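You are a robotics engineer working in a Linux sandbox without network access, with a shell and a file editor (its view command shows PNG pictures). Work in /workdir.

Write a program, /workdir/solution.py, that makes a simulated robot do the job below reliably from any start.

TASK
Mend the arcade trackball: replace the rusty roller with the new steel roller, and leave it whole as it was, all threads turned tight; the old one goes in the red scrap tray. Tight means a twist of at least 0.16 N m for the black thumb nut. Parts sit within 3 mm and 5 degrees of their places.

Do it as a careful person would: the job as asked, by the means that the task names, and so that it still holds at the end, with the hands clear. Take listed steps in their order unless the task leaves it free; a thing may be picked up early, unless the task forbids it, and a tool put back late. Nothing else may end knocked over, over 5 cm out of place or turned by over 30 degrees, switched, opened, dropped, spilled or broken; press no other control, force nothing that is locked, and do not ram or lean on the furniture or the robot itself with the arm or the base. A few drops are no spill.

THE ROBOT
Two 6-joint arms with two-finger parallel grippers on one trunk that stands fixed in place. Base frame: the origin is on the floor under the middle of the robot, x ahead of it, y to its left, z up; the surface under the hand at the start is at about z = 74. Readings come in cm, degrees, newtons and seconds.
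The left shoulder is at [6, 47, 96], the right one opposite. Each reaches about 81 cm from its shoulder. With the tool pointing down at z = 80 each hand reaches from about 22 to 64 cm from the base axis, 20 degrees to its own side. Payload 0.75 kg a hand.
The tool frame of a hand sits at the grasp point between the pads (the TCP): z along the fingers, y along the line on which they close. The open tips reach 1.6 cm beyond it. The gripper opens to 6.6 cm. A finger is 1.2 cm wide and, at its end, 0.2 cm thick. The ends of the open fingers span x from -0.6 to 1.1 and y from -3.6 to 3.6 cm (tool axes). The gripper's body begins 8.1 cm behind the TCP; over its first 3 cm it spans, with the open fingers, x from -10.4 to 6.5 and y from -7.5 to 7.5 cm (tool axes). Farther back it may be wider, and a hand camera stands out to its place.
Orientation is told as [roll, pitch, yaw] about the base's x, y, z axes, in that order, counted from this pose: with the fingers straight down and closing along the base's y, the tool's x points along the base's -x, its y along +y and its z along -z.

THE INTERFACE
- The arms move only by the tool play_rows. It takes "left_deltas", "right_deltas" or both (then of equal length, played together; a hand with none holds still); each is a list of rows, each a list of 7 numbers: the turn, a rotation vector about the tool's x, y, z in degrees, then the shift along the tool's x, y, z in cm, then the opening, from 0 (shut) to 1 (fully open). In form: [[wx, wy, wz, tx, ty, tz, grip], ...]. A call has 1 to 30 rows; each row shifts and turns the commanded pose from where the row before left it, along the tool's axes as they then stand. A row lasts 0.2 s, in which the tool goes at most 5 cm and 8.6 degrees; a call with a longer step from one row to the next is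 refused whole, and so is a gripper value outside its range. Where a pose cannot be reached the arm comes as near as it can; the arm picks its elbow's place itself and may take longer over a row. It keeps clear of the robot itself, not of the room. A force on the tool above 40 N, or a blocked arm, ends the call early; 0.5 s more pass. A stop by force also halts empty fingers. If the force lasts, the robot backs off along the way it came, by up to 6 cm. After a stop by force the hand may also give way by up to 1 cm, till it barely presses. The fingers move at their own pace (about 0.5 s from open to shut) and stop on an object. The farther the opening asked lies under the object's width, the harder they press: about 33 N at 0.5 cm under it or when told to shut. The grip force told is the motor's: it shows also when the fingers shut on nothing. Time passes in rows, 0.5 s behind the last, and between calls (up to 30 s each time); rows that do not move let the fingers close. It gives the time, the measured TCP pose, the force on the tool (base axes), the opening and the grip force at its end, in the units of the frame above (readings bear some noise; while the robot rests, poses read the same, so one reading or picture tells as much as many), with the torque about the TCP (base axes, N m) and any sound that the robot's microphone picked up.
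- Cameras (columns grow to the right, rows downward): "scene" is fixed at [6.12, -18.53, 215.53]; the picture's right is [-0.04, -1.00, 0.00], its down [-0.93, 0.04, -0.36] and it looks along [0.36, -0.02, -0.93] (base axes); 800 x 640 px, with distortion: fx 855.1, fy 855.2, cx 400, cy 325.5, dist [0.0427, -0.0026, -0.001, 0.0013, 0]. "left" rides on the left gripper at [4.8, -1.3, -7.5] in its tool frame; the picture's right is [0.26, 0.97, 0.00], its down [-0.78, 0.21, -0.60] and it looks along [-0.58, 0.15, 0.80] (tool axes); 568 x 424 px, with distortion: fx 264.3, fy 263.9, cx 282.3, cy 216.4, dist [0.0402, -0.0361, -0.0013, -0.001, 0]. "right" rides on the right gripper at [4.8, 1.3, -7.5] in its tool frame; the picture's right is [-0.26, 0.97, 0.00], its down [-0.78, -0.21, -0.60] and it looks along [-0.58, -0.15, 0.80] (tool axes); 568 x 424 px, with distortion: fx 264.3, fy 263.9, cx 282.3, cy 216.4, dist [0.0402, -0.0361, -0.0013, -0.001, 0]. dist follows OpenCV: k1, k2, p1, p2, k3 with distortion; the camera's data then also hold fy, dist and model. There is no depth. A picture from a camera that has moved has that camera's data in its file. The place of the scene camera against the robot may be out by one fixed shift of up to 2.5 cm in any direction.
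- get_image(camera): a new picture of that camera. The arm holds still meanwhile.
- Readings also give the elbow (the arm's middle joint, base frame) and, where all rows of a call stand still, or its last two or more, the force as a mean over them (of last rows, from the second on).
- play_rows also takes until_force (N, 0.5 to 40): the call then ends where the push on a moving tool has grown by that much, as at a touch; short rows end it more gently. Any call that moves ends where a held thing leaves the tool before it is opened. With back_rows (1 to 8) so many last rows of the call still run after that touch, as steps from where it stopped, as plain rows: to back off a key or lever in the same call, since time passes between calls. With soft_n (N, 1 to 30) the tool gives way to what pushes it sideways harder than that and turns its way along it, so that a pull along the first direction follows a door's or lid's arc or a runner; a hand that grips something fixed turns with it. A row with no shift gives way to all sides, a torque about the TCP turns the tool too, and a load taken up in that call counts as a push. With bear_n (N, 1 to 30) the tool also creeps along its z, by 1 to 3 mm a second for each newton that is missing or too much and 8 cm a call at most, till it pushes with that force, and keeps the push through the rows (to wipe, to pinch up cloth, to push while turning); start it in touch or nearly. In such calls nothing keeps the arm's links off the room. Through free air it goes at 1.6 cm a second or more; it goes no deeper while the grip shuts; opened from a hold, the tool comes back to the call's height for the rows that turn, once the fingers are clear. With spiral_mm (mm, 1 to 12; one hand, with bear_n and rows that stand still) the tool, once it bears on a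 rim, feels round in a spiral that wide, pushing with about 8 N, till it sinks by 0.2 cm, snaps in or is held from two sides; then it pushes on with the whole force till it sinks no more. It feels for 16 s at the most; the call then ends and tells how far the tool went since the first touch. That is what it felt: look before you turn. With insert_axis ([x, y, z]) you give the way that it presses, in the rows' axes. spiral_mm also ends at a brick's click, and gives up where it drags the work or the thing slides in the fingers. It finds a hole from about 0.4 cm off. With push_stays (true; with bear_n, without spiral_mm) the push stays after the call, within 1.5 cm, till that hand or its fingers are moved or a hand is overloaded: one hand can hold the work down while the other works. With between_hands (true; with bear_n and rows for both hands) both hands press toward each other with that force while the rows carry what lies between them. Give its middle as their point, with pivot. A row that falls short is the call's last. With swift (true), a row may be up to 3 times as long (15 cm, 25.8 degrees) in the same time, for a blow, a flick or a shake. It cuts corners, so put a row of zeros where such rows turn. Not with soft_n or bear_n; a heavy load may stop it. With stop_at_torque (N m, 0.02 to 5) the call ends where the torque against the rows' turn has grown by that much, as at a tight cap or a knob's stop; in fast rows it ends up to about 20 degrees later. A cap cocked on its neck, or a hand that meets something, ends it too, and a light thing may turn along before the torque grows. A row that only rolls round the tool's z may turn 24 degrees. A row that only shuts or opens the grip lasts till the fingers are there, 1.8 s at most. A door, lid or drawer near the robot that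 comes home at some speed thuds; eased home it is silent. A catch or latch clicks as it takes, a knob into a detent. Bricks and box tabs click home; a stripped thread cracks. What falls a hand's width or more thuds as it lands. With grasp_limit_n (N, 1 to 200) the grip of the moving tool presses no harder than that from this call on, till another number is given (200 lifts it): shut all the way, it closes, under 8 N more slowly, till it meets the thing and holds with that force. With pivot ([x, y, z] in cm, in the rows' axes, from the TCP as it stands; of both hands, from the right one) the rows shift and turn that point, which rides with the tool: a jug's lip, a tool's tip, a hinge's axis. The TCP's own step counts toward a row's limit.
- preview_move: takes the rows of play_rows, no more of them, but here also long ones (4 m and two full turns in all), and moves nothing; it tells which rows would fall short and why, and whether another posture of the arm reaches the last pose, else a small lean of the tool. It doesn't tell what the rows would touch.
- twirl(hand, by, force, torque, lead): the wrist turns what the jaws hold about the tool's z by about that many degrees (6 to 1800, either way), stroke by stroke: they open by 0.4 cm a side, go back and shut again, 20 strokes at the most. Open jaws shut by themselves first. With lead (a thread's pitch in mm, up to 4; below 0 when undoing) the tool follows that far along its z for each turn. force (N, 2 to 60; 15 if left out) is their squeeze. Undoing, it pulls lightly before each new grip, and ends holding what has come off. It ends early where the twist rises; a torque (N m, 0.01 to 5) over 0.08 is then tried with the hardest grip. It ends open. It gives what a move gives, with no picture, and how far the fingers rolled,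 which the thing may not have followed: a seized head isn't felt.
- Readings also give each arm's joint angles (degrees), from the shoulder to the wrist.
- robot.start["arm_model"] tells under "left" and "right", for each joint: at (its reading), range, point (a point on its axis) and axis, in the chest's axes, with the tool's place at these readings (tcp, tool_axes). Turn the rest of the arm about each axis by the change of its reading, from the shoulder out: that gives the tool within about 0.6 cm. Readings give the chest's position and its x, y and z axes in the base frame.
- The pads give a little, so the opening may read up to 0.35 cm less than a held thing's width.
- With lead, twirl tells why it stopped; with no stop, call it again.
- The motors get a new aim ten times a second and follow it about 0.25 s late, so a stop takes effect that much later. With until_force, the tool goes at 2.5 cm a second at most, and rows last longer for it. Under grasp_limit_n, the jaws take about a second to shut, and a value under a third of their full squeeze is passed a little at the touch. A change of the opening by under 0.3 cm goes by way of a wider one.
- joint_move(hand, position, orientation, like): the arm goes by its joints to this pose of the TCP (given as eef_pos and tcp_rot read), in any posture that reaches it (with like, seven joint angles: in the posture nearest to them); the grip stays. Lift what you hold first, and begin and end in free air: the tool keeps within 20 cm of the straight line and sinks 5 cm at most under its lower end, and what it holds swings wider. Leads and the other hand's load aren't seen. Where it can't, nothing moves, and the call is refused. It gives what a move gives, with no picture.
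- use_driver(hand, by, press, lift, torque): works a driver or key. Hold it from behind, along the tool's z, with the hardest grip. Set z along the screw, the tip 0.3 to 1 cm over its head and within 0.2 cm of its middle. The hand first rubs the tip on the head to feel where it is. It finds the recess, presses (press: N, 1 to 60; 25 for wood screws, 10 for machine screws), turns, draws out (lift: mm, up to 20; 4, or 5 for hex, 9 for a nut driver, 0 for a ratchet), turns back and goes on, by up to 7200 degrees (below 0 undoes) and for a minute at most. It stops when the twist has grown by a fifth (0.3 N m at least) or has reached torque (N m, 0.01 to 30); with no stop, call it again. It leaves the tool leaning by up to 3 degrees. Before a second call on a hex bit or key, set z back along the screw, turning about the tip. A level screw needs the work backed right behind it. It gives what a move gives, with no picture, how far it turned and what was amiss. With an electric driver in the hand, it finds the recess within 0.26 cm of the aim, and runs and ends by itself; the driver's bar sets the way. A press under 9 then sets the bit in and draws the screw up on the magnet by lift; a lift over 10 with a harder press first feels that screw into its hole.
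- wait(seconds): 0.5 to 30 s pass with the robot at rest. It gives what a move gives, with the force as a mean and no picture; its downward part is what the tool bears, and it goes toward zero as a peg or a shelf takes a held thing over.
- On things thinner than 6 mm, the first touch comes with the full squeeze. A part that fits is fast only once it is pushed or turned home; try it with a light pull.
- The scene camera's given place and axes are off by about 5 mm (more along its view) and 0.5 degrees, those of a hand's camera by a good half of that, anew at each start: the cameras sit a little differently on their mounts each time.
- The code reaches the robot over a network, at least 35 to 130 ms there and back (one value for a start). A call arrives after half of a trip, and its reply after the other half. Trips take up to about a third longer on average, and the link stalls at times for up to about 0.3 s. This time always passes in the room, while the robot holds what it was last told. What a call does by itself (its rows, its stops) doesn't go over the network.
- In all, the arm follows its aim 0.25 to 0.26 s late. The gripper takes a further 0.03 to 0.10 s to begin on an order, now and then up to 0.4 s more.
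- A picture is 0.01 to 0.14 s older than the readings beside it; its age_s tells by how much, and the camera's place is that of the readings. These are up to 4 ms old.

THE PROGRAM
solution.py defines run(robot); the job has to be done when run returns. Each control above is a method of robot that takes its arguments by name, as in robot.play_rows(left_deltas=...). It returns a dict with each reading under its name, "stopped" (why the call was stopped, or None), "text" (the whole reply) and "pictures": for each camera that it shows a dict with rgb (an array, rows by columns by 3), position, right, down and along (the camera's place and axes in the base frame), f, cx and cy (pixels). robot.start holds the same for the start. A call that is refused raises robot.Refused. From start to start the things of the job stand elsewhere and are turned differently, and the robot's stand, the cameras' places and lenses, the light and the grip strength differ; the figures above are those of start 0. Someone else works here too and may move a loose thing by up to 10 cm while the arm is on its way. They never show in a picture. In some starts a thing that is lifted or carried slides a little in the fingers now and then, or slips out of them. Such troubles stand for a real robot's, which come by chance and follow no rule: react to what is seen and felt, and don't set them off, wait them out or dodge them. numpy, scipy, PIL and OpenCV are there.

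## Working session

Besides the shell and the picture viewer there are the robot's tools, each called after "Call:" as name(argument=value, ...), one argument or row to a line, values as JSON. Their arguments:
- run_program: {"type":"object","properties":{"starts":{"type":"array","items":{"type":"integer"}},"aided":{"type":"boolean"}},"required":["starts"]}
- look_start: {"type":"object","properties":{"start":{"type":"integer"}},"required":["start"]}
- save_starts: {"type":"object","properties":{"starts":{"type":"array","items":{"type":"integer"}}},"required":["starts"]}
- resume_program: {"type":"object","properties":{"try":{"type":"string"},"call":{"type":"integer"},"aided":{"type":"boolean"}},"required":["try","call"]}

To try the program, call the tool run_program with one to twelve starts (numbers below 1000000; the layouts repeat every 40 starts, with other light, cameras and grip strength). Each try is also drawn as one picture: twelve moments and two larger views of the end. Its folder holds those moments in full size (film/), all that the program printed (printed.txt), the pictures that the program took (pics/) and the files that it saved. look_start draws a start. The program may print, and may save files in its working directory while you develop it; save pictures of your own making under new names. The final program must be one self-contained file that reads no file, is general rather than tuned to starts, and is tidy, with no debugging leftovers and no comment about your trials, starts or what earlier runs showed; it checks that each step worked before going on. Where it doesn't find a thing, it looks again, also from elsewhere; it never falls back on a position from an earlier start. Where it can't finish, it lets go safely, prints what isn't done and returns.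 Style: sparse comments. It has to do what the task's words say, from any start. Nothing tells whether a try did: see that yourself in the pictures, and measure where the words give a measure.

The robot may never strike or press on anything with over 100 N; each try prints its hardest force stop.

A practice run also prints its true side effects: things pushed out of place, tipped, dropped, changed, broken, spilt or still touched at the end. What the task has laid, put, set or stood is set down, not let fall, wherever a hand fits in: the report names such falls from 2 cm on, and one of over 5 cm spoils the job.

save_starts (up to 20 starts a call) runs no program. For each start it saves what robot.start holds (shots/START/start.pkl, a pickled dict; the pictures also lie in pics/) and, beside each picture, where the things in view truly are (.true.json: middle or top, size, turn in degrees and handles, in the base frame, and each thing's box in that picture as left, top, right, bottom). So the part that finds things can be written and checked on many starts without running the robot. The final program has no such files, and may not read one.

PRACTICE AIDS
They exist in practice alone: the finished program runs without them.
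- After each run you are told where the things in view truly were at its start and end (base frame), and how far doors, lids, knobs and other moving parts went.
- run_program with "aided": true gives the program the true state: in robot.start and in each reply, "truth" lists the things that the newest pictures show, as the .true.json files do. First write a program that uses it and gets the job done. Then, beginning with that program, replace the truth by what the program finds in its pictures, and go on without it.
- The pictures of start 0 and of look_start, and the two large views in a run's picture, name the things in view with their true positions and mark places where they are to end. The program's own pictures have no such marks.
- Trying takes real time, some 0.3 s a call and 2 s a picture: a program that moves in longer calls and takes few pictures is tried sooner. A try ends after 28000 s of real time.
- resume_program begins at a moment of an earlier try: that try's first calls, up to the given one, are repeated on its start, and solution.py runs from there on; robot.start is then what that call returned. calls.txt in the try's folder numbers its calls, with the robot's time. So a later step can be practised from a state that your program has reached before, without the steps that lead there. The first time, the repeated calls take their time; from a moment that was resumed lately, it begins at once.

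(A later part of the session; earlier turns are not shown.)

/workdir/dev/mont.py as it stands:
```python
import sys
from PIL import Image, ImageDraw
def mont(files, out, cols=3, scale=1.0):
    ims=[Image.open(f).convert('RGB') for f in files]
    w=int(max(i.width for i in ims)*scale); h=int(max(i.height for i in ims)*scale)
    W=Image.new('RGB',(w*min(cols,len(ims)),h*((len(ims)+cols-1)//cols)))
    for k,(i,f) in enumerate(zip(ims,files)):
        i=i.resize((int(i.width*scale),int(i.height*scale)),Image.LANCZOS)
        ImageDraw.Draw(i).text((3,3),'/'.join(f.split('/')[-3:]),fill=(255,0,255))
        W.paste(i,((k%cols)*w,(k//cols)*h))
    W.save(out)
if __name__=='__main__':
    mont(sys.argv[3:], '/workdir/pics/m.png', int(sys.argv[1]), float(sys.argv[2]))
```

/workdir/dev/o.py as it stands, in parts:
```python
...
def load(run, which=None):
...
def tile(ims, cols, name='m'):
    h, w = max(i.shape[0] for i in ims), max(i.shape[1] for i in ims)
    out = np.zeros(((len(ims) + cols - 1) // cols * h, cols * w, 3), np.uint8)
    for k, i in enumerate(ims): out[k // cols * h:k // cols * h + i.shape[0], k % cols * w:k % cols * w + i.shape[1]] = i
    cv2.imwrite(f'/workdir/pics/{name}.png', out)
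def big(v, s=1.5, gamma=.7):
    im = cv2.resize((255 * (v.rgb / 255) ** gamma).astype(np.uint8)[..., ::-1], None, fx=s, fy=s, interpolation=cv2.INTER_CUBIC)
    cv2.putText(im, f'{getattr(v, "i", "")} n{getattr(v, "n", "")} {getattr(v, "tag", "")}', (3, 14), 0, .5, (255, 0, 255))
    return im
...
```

```bash
cd /workdir && cat src/d_arm.py
```

```text
# ---------------------------------------------------------------- arms

FULL_OPENING = 6.6
PINCH = np.array([0.3, 0, 1.25])
JOINTS = [0, 1, 3, 4, 5, 6]
SLACK = np.array([0.08, 1.2, 0.22, 0, 0, 0])
# Spread of the unknowns between readings and truth: joint zeros, the arm's foot, the tool.
ERROR_SPREAD = np.array([1, 1, 1, 3, 3, 3, 0.3, 0.3, 2, 3, 3, 3, 0.25, 0.25, 0.25, 0.07, 0.07, 0.12])


def hand_axes(yaw, pitch=0.0, roll=0.0):
    """Tool axes: a positive pitch swings the fingers out along `yaw`, a positive roll to its left."""
    return turn(Z * yaw) @ turn(X * roll) @ turn(Y * -pitch) @ FINGERS_DOWN


def hand_at(point, R, local):
    """The tool pose with axes R that has the tool's point `local` at `point`."""
    return frame(np.asarray(point, float) - R @ local, R)


class Arm:
    """One arm, calibrated by its own camera and driven with its joints' friction made up for."""

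    def __init__(self, robot, side):
        self.robot, self.side = robot, side
        model, start = robot.start['arm_model'][side], robot.start
        chest = frame(start['chest position'], turn(turn_of(np.array(start['chest axes']).T)))
        self.axes = np.array([unit(chest[:3, :3] @ model['axis'][j]) for j in JOINTS])
        self.points = apply(chest, np.array(model['point'])[JOINTS])
        self.zero, self.limits = np.array(model['at'])[JOINTS], np.array(model['range'])[JOINTS]
        self.tool = chest @ frame(model['tcp'], turn(turn_of(np.array(model['tool_axes']).T)))
        shoulder, elbow, wrist = self.points[[1, 2, 4]]
        self.span = norm(elbow - shoulder) + norm(wrist - elbow)
        self.hand_length = norm(self.tool[:3, 3] - wrist)
        self.base, self.errors, self.mount = HOME, np.zeros(len(ERROR_SPREAD)), CAMERA_MOUNT[side]
        self.opening = FULL_OPENING
        self.take(start)
        self.aim, self.goal, self.play = self.q, self.q, np.zeros(6)

    def chain(self, q):
        """Tool pose and Jacobian in the base frame."""
        T, axes, points = HOME, [], []
        for axis, point, angle in zip(self.axes, self.points, q - self.zero):
            axes.append(T[:3, :3] @ axis)
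            points.append(apply(T, point))
            R = turn(axis * angle)
            T = T @ frame(point - R @ point, R)
        T = T @ self.tool
        return T, np.r_[np.transpose(axes), np.radians(np.cross(axes, T[:3, 3] - points)).T]

    def solve(self, goal, q, damping=1e-5):
        for _ in range(12):
            T, J = self.chain(q)
            step = np.linalg.solve(J.T @ J + damping * np.eye(6), J.T @ gap(goal, T))
            q = q + step * min(1, 15 / max(np.abs(step).max(), 1e-9))
            if np.abs(step).max() < 0.005:
                break
        return q

    def pose_of(self, q, errors=None):
        errors = self.errors if errors is None else errors
        return twist(errors[6:12]) @ self.base @ self.chain(q + errors[:6])[0] @ twist(errors[12:])

    def joints_for(self, pose, q):
        goal = inv(twist(self.errors[6:12]) @ self.base) @ pose @ inv(twist(self.errors[12:]))
        return self.solve(goal, q + self.errors[:6]) - self.errors[:6]

    @property
    def pose(self):
        return self.pose_of(self.q)

    @property
    def shoulder(self):
        return apply(twist(self.errors[6:12]) @ self.base, self.points[1])

    def bearing(self, point):
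        return heading(point - self.shoulder)

    def wrist(self, pose):
        return pose[:3, 3] - pose[:3, 2] * self.hand_length

    def spare_reach(self, pose):
        return self.span - norm(self.wrist(pose) - self.shoulder)

    def attitude(self, pose):
        """The tool's lean (a rotation vector) and its roll away from the arm's plane."""
        lean = swing(-Z, pose[:3, 2])
        return lean, wrap(heading(-turn(-lean) @ pose[:3, 0]) - self.bearing(self.wrist(pose)))

    def reaches(self, pose, spare=1.0):
        return spare < self.spare_reach(pose) < self.span - 22 and abs(self.attitude(pose)[1]) < 155

    def take(self, reply):
        side = self.side
        R = Rotation.from_euler('xyz', reply[side + '_tcp_rot'], degrees=True).as_matrix() @ FINGERS_DOWN
        q = np.array(reply[side + '_joint angles'], float)[JOINTS]
        T, J = self.chain(q)
        trust = np.array([1, 1, 1, 50, 50, 50])
        miss = gap(frame(reply[side + '_eef_pos'], R), T)
        self.q = q + np.linalg.solve(J.T * trust @ J + 0.3 * np.eye(6), J.T @ (trust * miss))
        self.width, self.reply = reply[side + '_width'], reply

    def slack(self, q):
        """Half the range over which each joint's aim can move while friction holds the joint."""
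        slack = SLACK.copy()
        slack[1] *= np.interp(norm((self.wrist(self.chain(q)[0]) - self.points[1])[:2]), (20, 60), (0.6, 1))
        return slack

    def drive(self, path, rest=1, touching=False, **options):
        """Takes the joints through a list of angles. Tells whether the arm got to the end."""
        aimed, rows = self.chain(self.aim)[0], []
        grip = float(np.clip(self.opening / FULL_OPENING, 0, 1))
        if not np.all(np.abs(np.diff([self.goal, *path], axis=0)) < 30):
            raise Stuck(f'the {self.side} arm has no smooth way to its goal')
        for goal in path:
            slack = self.slack(goal)
            play = np.clip(self.play + 12 * (goal - self.goal), -slack, slack)
            self.aim, self.goal, self.play = self.aim + goal - self.goal + play - self.play, goal, play
            step = inv(aimed) @ self.chain(self.aim)[0]
            aimed, spin, shift = aimed @ step, turn_of(step[:3, :3]), step[:3, 3]
            parts = int(max(norm(spin) / 8.5, norm(shift) / 4.9)) + 1
            rows += [[*(spin / parts).tolist(), *(turn(-spin * k / parts) @ shift / parts).tolist(), grip]
                     for k in range(parts)]
        rows += [[0.0] * 6 + [grip]] * rest
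        for first in range(0, len(rows), 30):
            self.take(self.robot.play_rows(**{self.side + '_deltas': rows[first:first + 30]}, **options))
            if self.reply['stopped'] or 'out of reach' in self.reply['text']:
                self.aim, self.goal, self.play = self.q, self.q, np.zeros(6)
                return False
        if not touching:
            slack = self.slack(self.goal)
            self.play = np.clip(self.play + 3 * (self.q - self.goal) * (np.abs(self.play) < slack), -slack, slack)
            self.goal = self.q
        return True

    def fine_joints_for(self, pose, q):
        """Like joints_for, but the sticky shoulder stays and the hand tips a little about its jaws instead."""
        def miss(q):
            off = inv(pose) @ self.pose_of(q)
            return np.r_[turn_of(off[:3, :3]) * [0.04, 0.015, 0.04], apply(off, PINCH) - PINCH]

        free = np.delete(np.eye(6), 1, axis=0)
        for _ in range(3):
            now = miss(q)
            J = np.transpose([miss(q + e) - now for e in free * 0.01]) / 0.01
            q = q - np.linalg.lstsq(J, now, rcond=None)[0] @ free
        return q

    def follow(self, poses, fine=False, **options):
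        path = [self.goal]
        for pose in poses:
            path.append((self.fine_joints_for if fine else self.joints_for)(pose, path[-1]))
        return self.drive(path[1:], **options)

    def line(self, start, goal, pace=2.5):
        """Poses on the way to a goal, turning the wrist the way round that its joint allows."""
        (lean0, roll0), (lean1, roll1) = self.attitude(start), self.attitude(goal)
        yaw0 = self.bearing(self.wrist(start)) + roll0
        yaw1 = yaw0 + roll1 - roll0 + wrap(self.bearing(self.wrist(goal)) - self.bearing(self.wrist(start)))
        way = goal[:3, 3] - start[:3, 3]
        count = int(max(norm(way) / pace, np.hypot(yaw1 - yaw0, norm(lean1 - lean0)) / 7)) + 1
        poses = []
        for share in np.arange(1, count + 1) / count:
            R = turn(lean0 + (lean1 - lean0) * share) @ hand_axes(yaw0 + (yaw1 - yaw0) * share)
            pose = frame(start[:3, 3] + way * share, R)
            inward = unit((self.shoulder - self.wrist(pose)) * [1, 1, 0])
            poses.append(frame(inward * max(0.0, 0.5 - self.spare_reach(pose))) @ pose)
        return poses

    def move(self, *goals, pace=2.5, **options):
        poses = [self.pose_of(self.goal)]
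        for goal in goals:
            poses += self.line(poses[-1], goal, pace)
        return self.follow(poses[1:], **options)

    def settle(self, goal, within=0.06, tries=8):
        """Creeps to a nearby goal in free air."""
        for _ in range(tries):
            if norm((apply(goal, PINCH) - apply(self.pose, PINCH)) * [1, 1, 0.4]) < within \
                    and norm(gap(goal, self.pose)[:3]) < 1.2 + 4 * within:
                return True
            q = self.joints_for(goal, self.q)
            if abs(q - self.q)[1] < 0.9:
                q = self.q + 0.7 * (self.fine_joints_for(goal, self.q) - self.q)
            # The controller ignores tiny steps unless a wiggle of the wrist goes with them.
            self.drive([q + [0, 0, 0, 0, 0, 1.5], q])
        return False

    def go(self, goal, within=0.06, pace=2.5):
        self.move(goal, pace=pace)
        return self.settle(goal, within)

    def grip(self, opening, **options):
        self.opening = opening
        self.drive([], rest=3, touching=True, **options)
        return self.width

    def look(self):
        self.drive([], rest=2, touching=True)
        view = View(self.robot.get_image(camera=self.side)['pictures'][self.side])
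        view.q, view.width = self.q, self.width
        return self.place_camera(view)

    def place_camera(self, view):
        view.T = self.pose_of(view.q) @ self.mount
        view.blind[:] = 0
        for corners, side in itertools.product((FINGER, KNUCKLE), (-1, 1)):
            pixels = view.project((corners + Y * view.width / 2) * [1, side, 1], self.mount)
            cv2.fillConvexPoly(view.blind, cv2.convexHull(np.clip(pixels, -9999, 9999).astype(np.int32)), 1)
        view.blind = cv2.dilate(view.blind, np.ones((7, 7), np.uint8))
        return view

    def viewpoint(self, point, distance, yaw, pitch=0.0):
        """A pose from which the camera has a point just ahead of the fingertips, leaning if it must."""
        local = self.mount[:3, 3] + unit(np.array([2.2, 0, 1.6]) - self.mount[:3, 3]) * distance
        outward = np.cross(unit((point - self.shoulder) * [1, 1, 0]), Z)
        for lean in range(0, 60, 2):
            pose = hand_at(point, turn(outward * lean) @ hand_axes(yaw, pitch), local)
            if self.spare_reach(pose) > 1.5:
                break
        return pose

    def fit_mount(self, views):
        """Finds how the camera sits on the hand from the outline of the open fingers."""
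        nominal, view = CAMERA_MOUNT[self.side], views[0]
        light = np.mean([np.log(np.minimum(v.smooth.max(2), 150) + 25) for v in views], axis=0)
        points, ahead, sides = [], [], []
        for side in (-1, 1):
            for a, b, shares in ((ROOT_BACK, TIP_BACK, np.linspace(0.15, 0.95, 24)),
                                 (TIP_BACK, TIP_FRONT, np.linspace(0.25, 0.75, 6)),
                                 (TIP_OUTER, ROOT_OUTER, np.linspace(0.06, 0.6, 16))):
                for share in shares:
                    points.append((a + (b - a) * share + Y * view.width / 2) * [1, side, 1])
                    ahead.append(points[-1] + (b - a) * [0.01, 0.01 * side, 0.01])
                    sides.append([side, -side])
        x = np.zeros(6)
        for reach in (24, 16, 10, 6, 4, 3):
            pixels = view.project(points, nominal @ twist(x))
            along = view.project(ahead, nominal @ twist(x)) - pixels
            normals = along[:, ::-1] * sides / norm(along, axis=1)[:, None]
            steps = np.arange(-reach - 1, reach + 1.1, 0.25)
            profile = sample(light, pixels[:, None] + normals[:, None] * steps[:, None])
            found = pixels + normals * steps[4:-4][(profile[:, 8:] - profile[:, :-8]).argmax(1)][:, None]
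            x = robust_fit(lambda x: 2 * ((view.project(points, nominal @ twist(x)) - found) * normals).sum(1),
                           x, np.array([0.3, 0.3, 0.3, 0.25, 0.25, 0.4]), reach / 1.5)
        self.mount = nominal @ twist(x)

    def fit_to_marks(self, marks):
        """Fits the arm's errors to (view, point, pixel) sightings."""
        def residuals(errors):
            return np.concatenate([view.project(point, self.pose_of(view.q, errors) @ self.mount) - pixel
                                   for view, point, pixel in marks]) * 4

        for scale in (400, 60, 16):
            self.errors = robust_fit(residuals, self.errors, ERROR_SPREAD * max(1, scale / 16), scale)

    def fit_to_edges(self, views, shapes, others=(), reaches=(10, 7, 5, 3, 2)):
        """Fits the arm's errors to the edges of fixed shapes. Gives the share of them that fits."""
        def residuals(errors):
            return np.concatenate([
                ((view.project(points, self.pose_of(view.q, errors) @ self.mount) - pixels) * normals).sum(1)
                for view, (points, pixels, normals, _) in zip(views, matches)])

        for reach in reaches:
            matches = [self.place_camera(view).edges(shapes, HOME, reach, others) for view in views]
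            self.errors = robust_fit(residuals, self.errors, ERROR_SPREAD / 2, reach / 2, steps=2)
        for view in views:
            self.place_camera(view)
        return (np.abs(residuals(self.errors)) < 1.5).sum() / max(sum(match[3] for match in matches), 1)
```

```bash
cd /workdir && cat dev/dbg.py dev/t1.py dev/mk.py dev/o.py dev/m9.py dev/m5.py dev/m8.py
```

```text
# ---- dev only
import pickle
np.set_printoptions(precision=2, suppress=True, linewidth=200)
LOG = []
TAG = ['']
TRUTH = {}
def note_truth(r):
    for t in r.get('truth') or []:
        if 'centre' in t: TRUTH[t['name']] = t
class Spy:
    def __init__(self, robot):
        self.r = robot; self.start = robot.start; self.Refused = robot.Refused; self.n = 0; note_truth(robot.start)
    def __getattr__(self, name):
        def call(**k):
            out = getattr(self.r, name)(**k); self.n += 1; note_truth(out); NCALL[0] = self.n
            odd = [l for l in out['text'].split('\n') if not l.startswith(('time', 'left_', 'right_', 'chest', 'taken')) and 'joints allow' not in l and 'stops so far' not in l]
            if odd: print('  !', self.n, odd)
            return out
        return call
NCALL = [0]
_vinit = View.__init__
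def _init(self, picture):
    _vinit(self, picture); LOG.append((TAG[0], NCALL[0], self, dict(TRUTH)))
View.__init__ = _init
def dump(arms=()):
    out = []
    for tag, n, v, truth in LOG:
        out.append(dict(tag=tag, n=n, lens={k: x for k, x in v.lens.items() if k != 'rgb'}, png=cv2.imencode('.png', v.rgb)[1], T=v.T, q=getattr(v, 'q', None), width=getattr(v, 'width', None), blind=cv2.imencode('.png', v.blind)[1], truth=truth, notes=getattr(v, 'notes', None)))
    pickle.dump(dict(views=out, arms={a.side: dict(base=a.base, errors=a.errors, mount=a.mount) for a in arms}, start={k: v for k, v in arms[0].robot.start.items() if k != 'pictures'}), open('log.pkl', 'wb'))

def tr(*names):
    return ' | '.join(f"{' '.join(n.split()[::len(n.split())-1 or 1])} {t['centre']} y{t['yaw']} t{t['tilt']}" for n, t in TRUTH.items() if any(k in n for k in names))
def placed(shapes, T):
    out = []
    for s in shapes:
        n = Shape(s.colour, s.centre + T[:3, 3], s.half, solid=s.solid); n.rounded = s.rounded; out.append(n)
    return out
WHOLE = placed(COVER, COVER_SEAT) + placed(NUT, NUT_SEAT) + [BOARD, Shape(None, (0, 0, 4.8), [BALL_RADIUS] * 3, 'xyz'), box(None, (-5.8, 7.5), (-5.8, 5.8), (0, 0.4)), box(None, (-5.5, 7.2), (-5.5, 5.5), (0, 3.8))]

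def find_trackball(view, board_z):
    probes = [('orange', (x, y, 7.6)) for x in (-0.3, 0.8, 1.9) for y in (-4.2, 4.2)] + [('dark', (5.6, 0, 7.5))] * 3
    probes += [('cream', (x, y, 6.5)) for x in (-4.3, 5.8) for y in (-3.8, 3.8)] + [('blue', (x, y, 0)) for x in (14, 18) for y in (-6, 6)]
    best = (0, None)
    for pixel, _ in view.blobs('yellow')[:20]:
        origin = view.at_height(pixel, board_z + 6.8) - Z * 6.8
        for yaw in range(0, 360, 6):
            T = flat(origin, yaw)
            score = np.mean([sample(view.colour(c), view.project(apply(T, p))) for c, p in probes])
            if score > best[0]: best = score, T
    return best

def calibrate(arm, stations):
    views, marks = [], []
    top = np.array([0, 0, 6.8])
    for point, distance, off, pitch in stations:
        point = np.array(point, float)
        arm.move(arm.viewpoint(point, distance, arm.bearing(point) + off, pitch))
        view = arm.look(); views.append(view)
        arm.fit_mount(views)
        if len(views) <= 3:
            arm.place_camera(view)
            expected = view.project(top)
            area = np.pi * (2.3 * view.pixels_per_cm(top)) ** 2
            balls = [c for c, a in view.blobs('yellow') if .3 * area < a < 2.5 * area and norm(c - expected) < 130]
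            if balls:
                marks.append((view, top, balls[0]))
                for bar in BARS:
                    point = apply(COVER_SEAT, bar.centre)
                    near = view.project(point) + balls[0] - expected
                    bars = [c for c, a in view.blobs('orange', area * .1) if norm(c - near) < 2.5 * view.pixels_per_cm(top)]
                    if bars: marks.append((view, point, bars[0]))
                arm.fit_to_marks(marks)
            print('marks', len(marks), arm.errors)
        if len(views) == 3: print(arm.fit_to_edges(views, WHOLE), arm.errors)
    print(arm.fit_to_edges(views, WHOLE), arm.errors, gap(arm.mount, CAMERA_MOUNT[arm.side]))
    return views

def begin(robot):
    right, left = Arm(robot, 'right'), Arm(robot, 'left')
    for arm in (left, right):
        arm.move(frame(arm.shoulder * [1, .85, 1] + [20, 0, 7], hand_axes(0)))
    view = View(robot.get_image(camera='scene')['pictures']['scene'])
    score, T = find_trackball(view, 74.8)
    T, share = fit_part([view], WHOLE, T, (.4, .4, 4, 2, 2, 2), (10, 6, 4, 3, 2))
    print('scene', score, share, gap(T, HOME))
    view.T = inv(T) @ view.T
    for arm in (left, right): arm.base = inv(flat((*T[:2, 3], 74.8), heading(T[:3, 0])))
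    calibrate(right, [((0, 0, 6.5), 24, -20, 0), ((0, 0, 6.5), 20, 45, 0), ((0, 0, 6.5), 19, -75, 0), ((1, 0, 6.5), 16, -130, 0), ((2, 0, 6.5), 15, -20, 15), ((1, 0, 6.5), 16, 120, -5),
                      ((3, -14, 0), 27, 50, 0), ((8, -20, 0), 25, -20, -15), ((-6, -12, 0), 26, -20, -10)])
    return right, left

def show(arm, tag, goal=None):
    r = arm.reply
    print(NCALL[0], tag, 'miss', None if goal is None else gap(goal, arm.pose), 'lead', arm.aim - arm.q, 'w', arm.width, 'F', r[arm.side + '_contact_force'], r[arm.side + '_wrist_torque'])
import sys, glob, pickle, base64
main = sys.argv[1]
s = ''.join(open(f).read() for f in sorted(glob.glob('src/[a-z]_*.py'))) + open('dev/dbg.py').read() + open('dev/t1.py').read()
if len(sys.argv) > 2:
    L = pickle.load(open(glob.glob(f'runs/{sys.argv[2]}*/log.pkl')[0], 'rb'))
    st = dict(arms=L['arms'], model=L['start']['arm_model'], extra=L.get('extra'))
    s += f"\nimport base64\nSTATE = pickle.loads(base64.b64decode({base64.b64encode(pickle.dumps(st))!r}))\n"
    s += '''
def resume(robot):
    robot.start.setdefault('arm_model', STATE['model'])
    arms = Arm(robot, 'right'), Arm(robot, 'left')
    for a in arms:
        for k, v in STATE['arms'][a.side].items(): setattr(a, k, v)
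        a.opening = 0 if robot.start[a.side + '_grasp_force'] > 3 else a.width
    return arms
'''
open('solution.py', 'w').write(s + open(f'dev/{main}.py').read())
import glob, pickle, sys, time
for _f in sorted(glob.glob('/workdir/src/[a-z]_*.py')): exec(compile(open(_f).read(), _f, 'exec'))
np.set_printoptions(precision=2, suppress=True, linewidth=200)
def load(run, which=None):
    L = pickle.load(open(glob.glob(f'/workdir/runs/{run}*/log.pkl')[0], 'rb'))
    views = []
    for i, d in enumerate(L['views']):
        if which is not None and not (which(i, d) if callable(which) else i in which): continue
        v = View(dict(d['lens'], rgb=cv2.imdecode(d['png'], 1)))
        v.T, v.q, v.width, v.truth, v.n, v.tag, v.i, v.notes = d['T'], d['q'], d['width'], d['truth'], d['n'], d['tag'], i, d.get('notes')
        v.blind = cv2.imdecode(d['blind'], 0); v.hand = d.get('hand'); v.side = d.get('side')
        views.append(v)
    load.L = L
    return views
def ortho(v, origin, u, w, ur, wr, s=60, T=np.eye(4), grid=True):
    """picture of the plane origin + a*u + b*w; a to the right, b up"""
    a, b = np.meshgrid(np.arange(ur[0], ur[1], 1 / s), np.arange(wr[1], wr[0], -1 / s))
    px = v.project(apply(T, np.array(origin, float) + a[..., None] * u + b[..., None] * w)).astype(np.float32)
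    im = cv2.remap(v.rgb, px, None, cv2.INTER_CUBIC)
    im = (255 * (im / 255) ** .6).astype(np.uint8)[..., ::-1].copy()
    if grid:
        for k in range(int(np.ceil(ur[0])), int(ur[1]) + 1):
            for m in range(int(np.ceil(wr[0])), int(wr[1]) + 1):
                cv2.drawMarker(im, (int((k - ur[0]) * s), int((wr[1] - m) * s)), (0, 255, 0), 0, 5)
            cv2.putText(im, str(k), (int((k - ur[0]) * s) - 5, 12), 0, .4, (255, 0, 255))
        for m in range(int(np.ceil(wr[0])), int(wr[1]) + 1): cv2.putText(im, str(m), (2, int((wr[1] - m) * s) + 4), 0, .4, (255, 0, 255))
    return im
def tile(ims, cols, name='m'):
    h, w = max(i.shape[0] for i in ims), max(i.shape[1] for i in ims)
    out = np.zeros(((len(ims) + cols - 1) // cols * h, cols * w, 3), np.uint8)
    for k, i in enumerate(ims): out[k // cols * h:k // cols * h + i.shape[0], k % cols * w:k % cols * w + i.shape[1]] = i
    cv2.imwrite(f'/workdir/pics/{name}.png', out)
def big(v, s=1.5, gamma=.7):
    im = cv2.resize((255 * (v.rgb / 255) ** gamma).astype(np.uint8)[..., ::-1], None, fx=s, fy=s, interpolation=cv2.INTER_CUBIC)
    cv2.putText(im, f'{getattr(v, "i", "")} n{getattr(v, "n", "")} {getattr(v, "tag", "")}', (3, 14), 0, .5, (255, 0, 255))
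    return im
def dots(im, px, s, col=(0, 255, 0), r=1):
    for p in np.clip(np.reshape(px, (-1, 2)), -999, 9999): cv2.circle(im, tuple((((p + .5) * s - .5) * 8).astype(int).tolist()), int(r * 8), col, -1, cv2.LINE_AA, 3)
    return im
def tri(*obs):
    A, b = np.zeros((3, 3)), np.zeros(3)
    for v, px in obs:
        o = v.T[:3, 3]; d = unit(v.at_height(px, -50) - o); M = np.eye(3) - np.outer(d, d); A += M; b += M @ o
    return np.linalg.solve(A, b)
def run(robot):
    robot = Spy(robot)
    A, left = resume(robot)
    try:
        def sh(tag, *names):
            r = A.reply
            print(NCALL[0], tag, apply(A.pose, PINCH), A.width, r['right_contact_force'], tr(*names))
        def H(p, yaw=None, pitch=0): p = np.array(p, float); return hand_at(p, hand_axes(A.bearing(p) if yaw is None else yaw, pitch), PINCH)
        A.look()
        B = np.array(TRUTH['large yellow ball']['centre']) - [46, -4, 74.8]
        A.move(H(B + Z * 6, None, 10)); A.go(H(B + Z * 3.5, None, 10), .1); A.look(); A.go(H(B - Z * .3, None, 10), .1, pace=.5); A.look()
        A.grip(0, grasp_limit_n=200); sh('ball', 'yellow', 'housing')
        A.move(H(B + Z * 6, None, 10), pace=.7); A.look(); sh('lift', 'yellow', 'housing', 'roller')
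        A.move(H((10, -18.5, 10), None, 10), H((10, -18.5, 5), None, 10)); A.look(); sh('over', 'yellow')
        A.move(H((10.1, -31.8, 8), None, 10)); A.go(H((9.25, -31.8, 5), None, 10), .1); A.look()
        A.move(H((9.25, -31.8, 3.5), None, 10), touching=True, pace=.3); A.grip(6.6); sh('parked', 'yellow')
        A.move(raised(A.pose, 8))
        for p, d, off, pitch in (((10, -18.5, 0), 18, 0, 0), ((3, -20, 0), 16, -70, 0), ((0, -22, 0), 18, 40, 0), ((0, -25, 0), 18, -130, 0), ((3, -20, 0), 14, 100, -20), ((0, 0, 3), 18, 0, 0), ((0, 0, 3), 17, -45, 0), ((0, 0, 3), 17, -135, 0), ((0, 0, 3), 17, 45, 0), ((0, 0, 3), 17, 135, 0),
                ((-2.5, -1.8, 3), 13, -45, 0), ((-2.5, -1.8, 3), 13, 45, 0), ((-2.5, -1.8, 3), 13, -135, 0), ((-2.5, -1.8, 3), 13, 135, 0)):
            p = np.array(p, float)
            A.move(A.viewpoint(p, d, A.bearing(p) + off, pitch)); A.look(); print(NCALL[0], A.pose[:3, 3], tr('housing'))
            if off == 100: A.move(raised(A.pose, 6))
        print(tr('roller', 'housing'))
    finally:
        dump((A, left))
NUT_GRIP = np.array([0.3, 0, 1.35])
def run(robot):
    robot = Spy(robot)
    A, left = begin(robot)
    try:
        P = NUT_SEAT[:3, 3].copy(); b = A.bearing(P)
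        for lean in range(0, 30):
            at = lambda dz=0: hand_at(P + Z * dz, hand_axes(b, lean), NUT_GRIP)
            if A.spare_reach(at(1)) > 2: break
        amp = np.interp(lean, (5, 20), (45, 27))
        print('lean', lean, amp)
        A.opening = 3.6
        A.move(raised(A.pose, 13 - A.pose[2, 3]), at(5)); A.go(at(1.5)); show(A, 'at', at(1.5)); A.go(at(.3), pace=.4); show(A, 'at', at(.3)); A.look()
        def sh(tag, h):
            r = A.reply
            print(NCALL[0], tag, P + Z * h - apply(A.pose, NUT_GRIP), 'q2 %.2f lean %.1f' % (A.q[1], norm(A.attitude(A.pose)[0])), A.width, r['right_contact_force'], 'tz %.2f' % (A.pose[:3, 2] @ r['right_wrist_torque']), end=' ')
        def sw(st, **k):
            if not A.drive(A.swivel_path(NUT_GRIP, st), **k): raise Stuck('stop')
        h = 0
        sw([(P, b + a) for a in np.linspace(0, -amp, 7)[1:]])
        for i in range(int(7 * 360 / 2 / amp)):
            sh('back', h); print()
            if A.grip(0, grasp_limit_n=200 if i < 2 else 12) < 2: break
            dh = .1 * 2 * amp / 360
            sw([(P + Z * (h + dh * s), b - amp + 2 * amp * s) for s in np.linspace(0, 1, 10)[1:]], touching=True); h += dh
            sh('turned', h); print(tr('nut', 'housing'))
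            A.grip(3.6)
            if i % 4 == 3: A.look()
            sw([(P + Z * h, b + a) for a in np.linspace(amp, -amp, 10)[1:]])
            sw([(P + Z * h, b - amp)])
        A.grip(0)
        A.move(raised(A.pose, 3)); A.look(); print(tr('nut', 'housing'))
    finally:
        dump((A, left))
G = np.array([0.3, 0, 1.25])
def run(robot):
    global G
    robot = Spy(robot)
    A, left = begin(robot)
    O = np.array([46, -24, 74.8])
    try:
        P = NUT_SEAT[:3, 3].copy(); b = A.bearing(P)
        at = lambda a, dz=0, tilt=0: hand_at(P + Z * dz, turn(X * tilt) @ hand_axes(b + a), G)
        def sh(tag):
            r = A.reply
            print(NCALL[0], tag, P - apply(A.pose, G), 'q2 %.2f' % A.q[1], A.width, r['right_contact_force'], 'tz %.2f' % (A.pose[:3, 2] @ r['right_wrist_torque']), tr('nut', 'housing'))
        def sw(st, **k):
            if not A.follow([hand_at(p, hand_axes(y), G) for p, y in st], fine=True, **k): raise Stuck('stop')
        def arc(p, a0, a1, **k): sw([(p, b + a) for a in np.linspace(a0, a1, int(abs(a1 - a0) / 8) + 2)[1:]], **k)
        A.opening = 3.6
        A.move(raised(A.pose, 13 - A.pose[2, 3]), at(-110, 5)); A.go(at(-110, 1.5)); A.go(at(-110, .1), pace=.4)
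        for i in range(10):
            A.grip(0, grasp_limit_n=200 if i < 1 else 15)
            P[2] += .06
            arc(P, -110, 110, touching=True); sh('turned')
            if i == 9: break
            A.grip(3.6); arc(P, 110, -110); sw([(P, b - 110)])
        a = 110
        for off, a0, tilt in ((0, 0, 0), (0, -60, 0), (.1, 60, 0), (.2, 60, 0), (.3, 60, 0), (-.2, 60, 0), (0, 60, 5), (0, 60, 10)):
            A.move(at(a, 1.5)); A.go(at(a0, 1.)); A.look(); sh('free')
            G = apply(inv(A.pose), TRUTH['black thumb nut']['centre'] - O); print('TRIAL', off, a0, tilt, 'grip', G)
            hs = TRUTH['arcade trackball housing']
            P = np.r_[(hs['centre'] - O)[:2], 7.8] + turn(Z * (hs['yaw'] + 90)) @ [4.72, 0, 0] + Y * off
            A.go(at(a0, .3, tilt), .04); sh(' above')
            A.move(at(a0, -.4, tilt), touching=True, pace=.2, fine=True); sh(' down')
            a = a0 - 60
            A.move(at(a, -.4, tilt), touching=True, fine=True); sh(' turned')
            A.move(at(a, .5, tilt), touching=True, pace=.2, fine=True); sh(' pulled')
            A.move(at(a, 0, tilt), touching=True, pace=.2, fine=True)
            a = a0 + 60
            A.move(at(a, 0.1, tilt), touching=True, fine=True)
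    finally:
        dump((A, left))
```

View /workdir/start0/pics/000_scene.png

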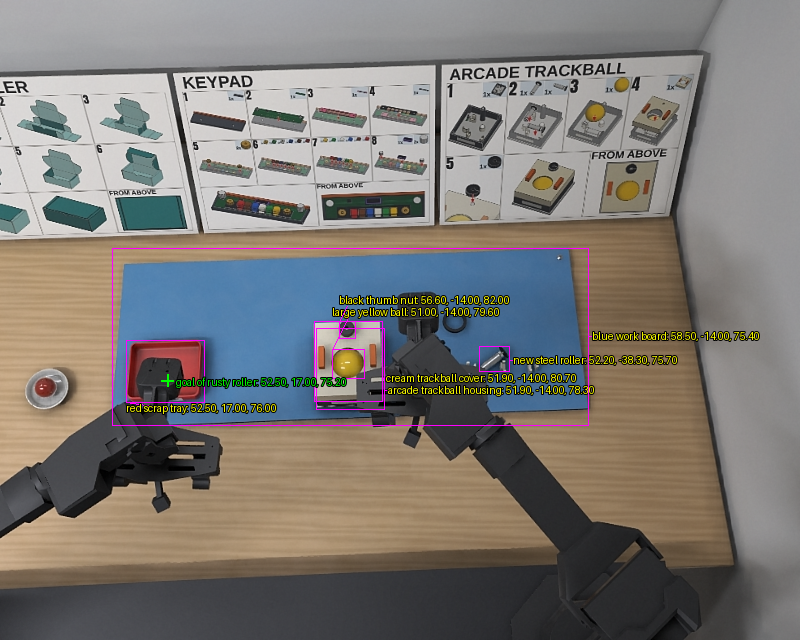

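```bash
cd /workdir && cat > /tmp/a.py <<'E'
exec(open('dev/o.py').read())
V=load('023')
tile([big(v,.7) for v in V],4)
print([(v.i,v.n) for v in V])
for k,t in V[-1].truth.items(): print(k,t)
E
python3 /tmp/a.py; cat shots/1/pics/*scene.true.json | head -c 5000
```

```text
[(0, 2), (1, 7), (2, 17), (3, 21), (4, 24), (5, 29), (6, 35), (7, 38), (8, 41), (9, 44), (10, 48), (11, 52), (12, 55), (13, 58), (14, 61), (15, 64), (16, 67), (17, 70), (18, 73), (19, 77)]
new steel roller {'name': 'new steel roller', 'centre': [49.2, -24.4, 75.7], 'size': [5.6, 2.3, 2.3], 'yaw': -60.0, 'tilt': 48, 'foot_top_z': [73.8, 77.6]}
steel roller {'name': 'steel roller', 'centre': [48.1, -1.6, 77.1], 'size': [5.6, 2.3, 2.3], 'yaw': -1.0, 'tilt': 7, 'foot_top_z': [75.8, 78.4]}
large yellow ball {'name': 'large yellow ball', 'centre': [49.0, -26.2, 79.9], 'size': [5.7, 5.7, 5.7], 'yaw': -80.0, 'tilt': 3, 'foot_top_z': [76.8, 82.9]}
cream trackball cover {'name': 'cream trackball cover', 'centre': [49.5, -25.7, 78.1], 'size': [11.0, 12.7, 4.2], 'yaw': -47.0, 'tilt': 5, 'foot_top_z': [75.5, 80.7]}
black thumb nut {'name': 'black thumb nut', 'centre': [57.2, -13.9, 75.5], 'size': [2.6, 2.5, 1.4], 'yaw': 140.0, 'tilt': 0, 'foot_top_z': [74.8, 76.2]}
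rusty roller {'name': 'rusty roller', 'centre': [43.7, -5.9, 77.1], 'size': [5.6, 2.3, 2.3], 'yaw': -91.0, 'tilt': 7, 'foot_top_z': [75.8, 78.4]}
arcade trackball housing {'name': 'arcade trackball housing', 'centre': [47.1, -4.1, 78.3], 'size': [11.6, 13.3, 7.1], 'yaw': -91.0, 'tilt': 0, 'foot_top_z': [74.8, 81.9]}
blue work board {'name': 'blue work board', 'centre': [53.5, -4.0, 75.4], 'size': [80.0, 30.0, 2.9], 'yaw': -90.0, 'tilt': 0, 'foot_top_z': [74.0, 76.9]}
red scrap tray {'name': 'red scrap tray', 'centre': [47.5, 27.0, 76.0], 'size': [12.0, 10.0, 2.5], 'yaw': -90.0, 'tilt': 0, 'foot_top_z': [74.8, 77.3]}
red trackball ball {'name': 'red trackball ball', 'centre': [45.7, 52.6, 76.4], 'size': [3.4, 3.4, 3.4], 'yaw': -32.0, 'tilt': 0, 'foot_top_z': [74.7, 78.1]}
small white dish {'name': 'small white dish', 'centre': [45.7, 52.6, 75.0], 'size': [7.0, 6.8, 1.9], 'yaw': -32.0, 'tilt': 0, 'foot_top_z': [74.0, 75.9]}
keypad leaflet {'name': 'keypad leaflet', 'centre': [83.9, 1.0, 87.3], 'size': [42.0, 19.3, 26.5], 'yaw': -90.0, 'tilt': 0, 'foot_top_z': [74.0, 100.5]}
trackball leaflet {'name': 'trackball leaflet', 'centre': [83.9, -42.0, 87.3], 'size': [42.0, 19.3, 26.5], 'yaw': -90.0, 'tilt': 0, 'foot_top_z': [74.0, 100.5]}
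{"time_s": 0.0, "things": [{"name": "new steel roller", "centre": [49.8, -24.1, 75.7], "size": [5.6, 2.3, 2.3], "yaw": -57.0, "tilt": 9, "foot_top_z": [74.2, 77.2], "box": [498, 302, 515, 317]}, {"name": "large yellow ball", "centre": [46.0, -4.0, 79.6], "size": [5.7, 5.7, 5.7], "yaw": -90.0, "tilt": 0, "foot_top_z": [76.7, 82.5], "box": [380, 344, 411, 373]}, {"name": "cream trackball cover", "centre": [46.8, -4.0, 80.7], "size": [11.0, 12.7, 4.2], "yaw": -90.0, "tilt": 0, "foot_top_z": [78.6, 82.8], "box": [352, 311, 431, 402]}, {"name": "black thumb nut", "centre": [51.6, -4.0, 82.0], "size": [2.6, 2.5, 1.4], "yaw": -90.0, "tilt": 0, "foot_top_z": [81.3, 82.7], "box": [378, 317, 394, 334]}, {"name": "red scrap tray", "top": [47.5, 27.0, 75.2], "size": [11.4, 9.4], "yaw": -90.0}, {"name": "arcade trackball housing", "centre": [46.9, -4.0, 78.3], "size": [11.6, 13.3, 7.1], "yaw": -90.0, "tilt": 0, "foot_top_z": [74.8, 81.9], "box": [351, 325, 432, 410]}, {"name": "blue work board", "centre": [53.5, -4.0, 75.4], "size": [80.0, 30.0, 2.9], "yaw": -90.0, "tilt": 0, "foot_top_z": [74.0, 76.9], "box": [142, 201, 629, 469]}, {"name": "red scrap tray", "centre": [47.5, 27.0, 76.0], "size": [12.0, 10.0, 2.5], "yaw": -90.0, "tilt": 0, "foot_top_z": [74.8, 77.3], "box": [174, 371, 240, 446]}]}
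```

View /workdir/pics/m.png

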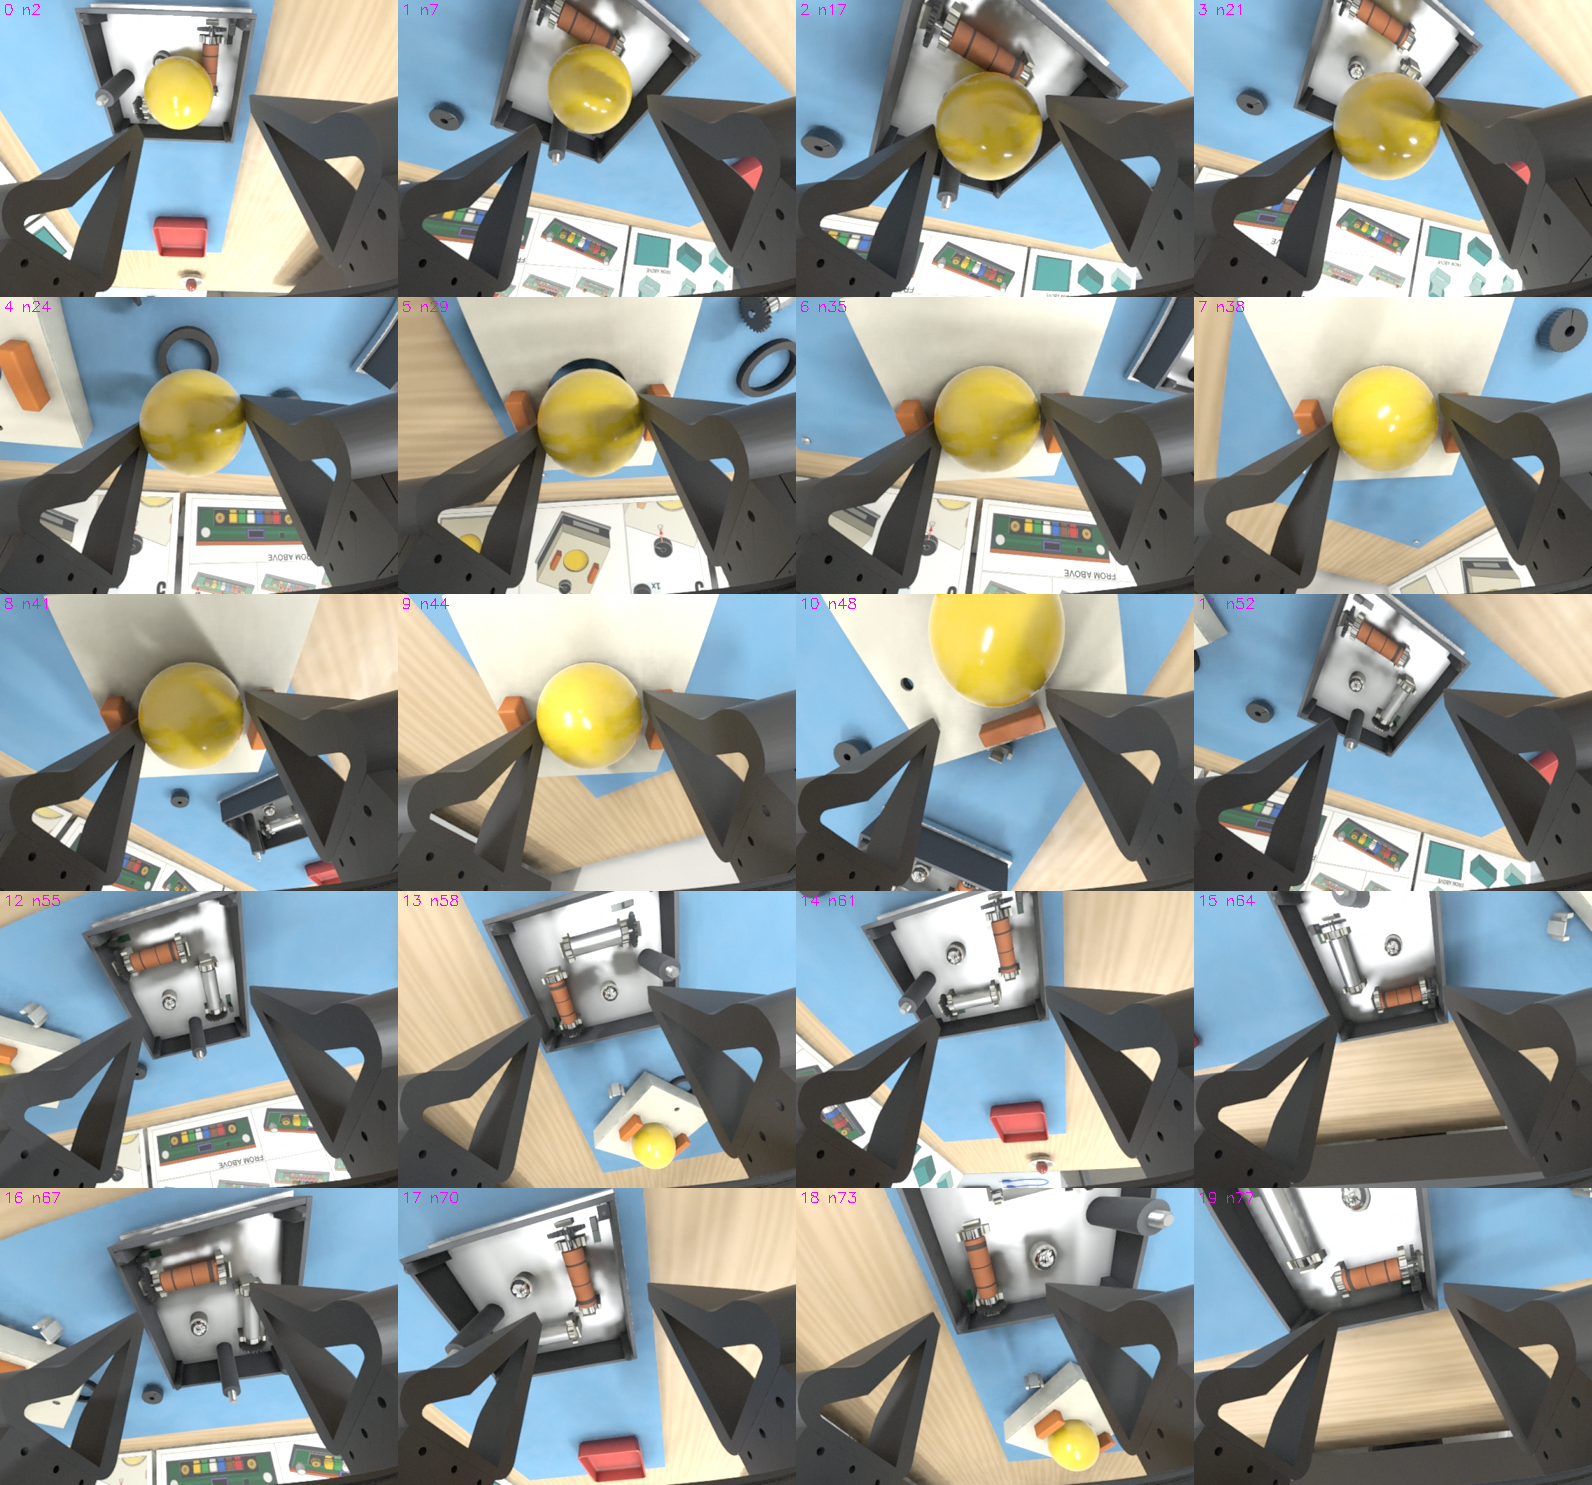

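```bash
cd /workdir && cat > /tmp/a.py <<'E'
import json,glob,numpy as np,collections
names=collections.Counter()
for s in range(40):
    T={}
    for f in glob.glob(f'shots/{s}/pics/*.true.json'):
        for t in json.load(open(f))['things']:
            if 'centre' in t: T[t['name']]=t
    b=T['blue work board']; O=np.array([b['centre'][0]-7.5,b['centre'][1],74.8])
    r=T.get('new steel roller')
    print(s,O[:2],b['yaw'],None if r is None else (np.round(r['centre']-O,1),r['yaw'],r['tilt']), [(n,np.round(t['centre']-O).astype(int).tolist()) for n,t in T.items() if not any(k in n for k in('roller','yellow','cover','nut','housing','board','leaflet','tray'))], np.round(T['red scrap tray']['centre']-O,1) if 'red scrap tray' in T else None)
    names.update(T.keys())
print(names)
E
python3 /tmp/a.py
```

```text
0 [ 51. -14.] -90.0 (array([  1.2, -24.3,   0.9]), -55.0, 9) [] [ 1.5 31.   1.2]
1 [46. -4.] -90.0 (array([  3.8, -20.1,   0.9]), -57.0, 9) [] [ 1.5 31.   1.2]
2 [46. -9.] -90.0 (array([-11.3,  -7.7,   0.1]), 159.0, 5) [] [ 1.5 31.   1.2]
3 [46. -4.] -90.0 (array([-10. , -19.1,   0.1]), 103.0, 5) [] [ 1.5 31.   1.2]
4 [46. -4.] -90.0 (array([  5.1, -16.3,   0.9]), 45.0, 5) [('red trackball ball', [-1, 53, 2]), ('small white dish', [-1, 53, 0])] [ 1.5 31.   1.2]
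5 [46. -4.] -90.0 (array([ -2.4, -14.5,   0.9]), -144.0, 5) [('red trackball ball', [0, 55, 2]), ('small white dish', [0, 55, 0])] [ 1.5 31.   1.2]
6 [ 46. -14.] -90.0 (array([ -5.2, -12. ,   0.9]), 95.0, 5) [('red trackball ball', [-4, 52, 2]), ('small white dish', [-4, 52, 0])] [ 1.5 31.   1.2]
7 [46. -4.] -90.0 (array([  4.2, -15. ,   0.9]), 100.0, 9) [] [ 1.5 31.   1.2]
8 [ 46. -14.] -90.0 (array([  9.1, -14. ,   1.3]), 82.0, 2) [('red trackball ball', [2, 52, 2]), ('small white dish', [2, 52, 0])] [ 1.5 31.   1.2]
9 [46. -4.] -90.0 (array([-0.8,  9.9,  0.9]), -18.0, 5) [('red trackball ball', [2, 49, 2]), ('small white dish', [2, 49, 0])] [ 1.5 31.   1.2]
10 [ 46. -24.] -90.0 (array([14.3,  4.8,  0.9]), -131.0, 5) [('red trackball ball', [-2, 50, 2]), ('small white dish', [-2, 50, 0])] [ 1.5 31.   1.2]
11 [46. -4.] -90.0 (array([-10.8,   3.4,   0.1]), -170.0, 5) [] [ 1.5 31.   1.2]
12 [46. -4.] -90.0 (array([-1.7, -9.9,  0.9]), -84.0, 5) [] [ 1.5 31.   1.2]
13 [46. -9.] -90.0 (array([ 7.6, 10.1,  0.9]), -92.0, 9) [('red trackball ball', [3, 53, 2]), ('small white dish', [3, 53, 0])] [ 1.5 31.   1.2]
14 [46. -4.] -90.0 (array([-11.4,   0.4,   0.1]), -169.0, 5) [] [ 1.5 31.   1.2]
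15 [46. -4.] -90.0 (array([-10.6,   3.2,   0.1]), 37.0, 5) [('red trackball ball', [1, 52, 2]), ('small white dish', [1, 52, 0])] [ 1.5 31.   1.2]
16 [46. -4.] -90.0 (array([  4.5, -10.1,   0.9]), 37.0, 9) [] [ 1.5 31.   1.2]
17 [46. -4.] -90.0 (array([ 10.5, -14.6,   0.9]), 110.0, 5) [] [ 1.5 31.   1.2]
18 [46. -9.] -90.0 (array([ -6.9, -14.7,   0.7]), 177.0, 8) [('red trackball ball', [-2, 50, 2]), ('small white dish', [-2, 50, 0])] [ 1.5 31.   1.2]
19 [46. -4.] -90.0 (array([ -3.2, -22.5,   0.9]), -153.0, 5) [('red trackball ball', [-4, 50, 2]), ('small white dish', [-4, 50, 0])] [ 1.5 31.   1.2]
20 [46. -4.] -90.0 (array([  7.1, -16.7,   1.3]), 136.0, 9) [('red trackball ball', [1, 49, 2]), ('small white dish', [1, 49, 0])] [ 1.5 31.   1.2]
21 [46. -4.] -90.0 (array([  8. , -12. ,   0.9]), -18.0, 5) [] [ 1.5 31.   1.2]
22 [46. -9.] -90.0 (array([11.8, -0.8,  0.9]), -94.0, 5) [] [ 1.5 31.   1.2]
23 [51. -9.] -90.0 (array([  1.4, -24.1,   0.9]), -77.0, 9) [] [ 1.5 31.   1.2]
24 [ 51. -14.] -90.0 (array([ -2.3, -11.2,   0.9]), 0.0, 5) [('red trackball ball', [1, 53, 2]), ('small white dish', [1, 53, 0])] [ 1.5 31.   1.2]
25 [46. -4.] -90.0 (array([ -5.4, -25.7,   0.9]), 87.0, 9) [] [ 1.5 31.   1.2]
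26 [51. -9.] -90.0 (array([  2. , -18.5,   0.9]), -102.0, 9) [] [ 1.5 31.   1.2]
27 [46. -4.] -90.0 (array([ -1.5, -23.4,   0.9]), -156.0, 5) [] [ 1.5 31.   1.2]
28 [46. -4.] -90.0 (array([ -6.3, -24. ,   0.9]), -118.0, 5) [] [ 1.5 31.   1.2]
29 [46. -4.] -90.0 (array([ -3.9, -26.3,   0.9]), -177.0, 9) [] [ 1.5 31.   1.2]
30 [46. -9.] -90.0 (array([13.1, -7.4,  0.9]), 109.0, 9) [] [ 1.5 31.   1.2]
31 [ 51. -14.] -90.0 (array([ 10.7, -11.7,   0.9]), 162.0, 5) [('red trackball ball', [1, 51, 2]), ('small white dish', [1, 51, 0])] [ 1.5 31.   1.2]
32 [46. -4.] -90.0 (array([ -5.6, -22.8,   0.7]), -167.0, 0) [] [ 1.5 31.   1.2]
33 [46. -4.] -90.0 (array([ -6.3, -24. ,   0.9]), -57.0, 9) [] [ 1.5 31.   1.2]
34 [46. -4.] -90.0 (array([  6.8, -21.8,   0.9]), -175.0, 5) [] [ 1.5 31.   1.2]
35 [46. -4.] -90.0 (array([ 11.4, -12.8,   0.9]), 111.0, 5) [('red trackball ball', [0, 50, 2]), ('small white dish', [0, 50, 0])] [ 1.5 31.   1.2]
36 [46. -9.] -90.0 (array([11.4,  6.4,  0.9]), -108.0, 9) [('red trackball ball', [0, 55, 2]), ('small white dish', [0, 55, 0])] [ 1.5 31.   1.2]
37 [46. -4.] -90.0 (array([-10.9,   3.3,   0.1]), 6.0, 5) [] [ 1.5 31.   1.2]
38 [46. -4.] -90.0 (array([  3.4, -22. ,   0.9]), 158.0, 9) [] [ 1.5 31.   1.2]
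39 [46. -4.] -90.0 (array([  4.9, -21.3,   0.9]), -147.0, 9) [] [ 1.5 31.   1.2]
Counter({'new steel roller': 40, 'large yellow ball': 40, 'cream trackball cover': 40, 'black thumb nut': 40, 'red scrap tray': 40, 'arcade trackball housing': 40, 'blue work board': 40, 'red trackball ball': 15, 'small white dish': 15, 'steel roller': 3})
```

```bash
cd /workdir && python3 dev/mont.py 4 .5 $(for s in 2 3 8 9 10 13 18 22 23 36 37 32; do echo shots/$s/pics/000_scene.png; done)
```

```text
(no output)
```

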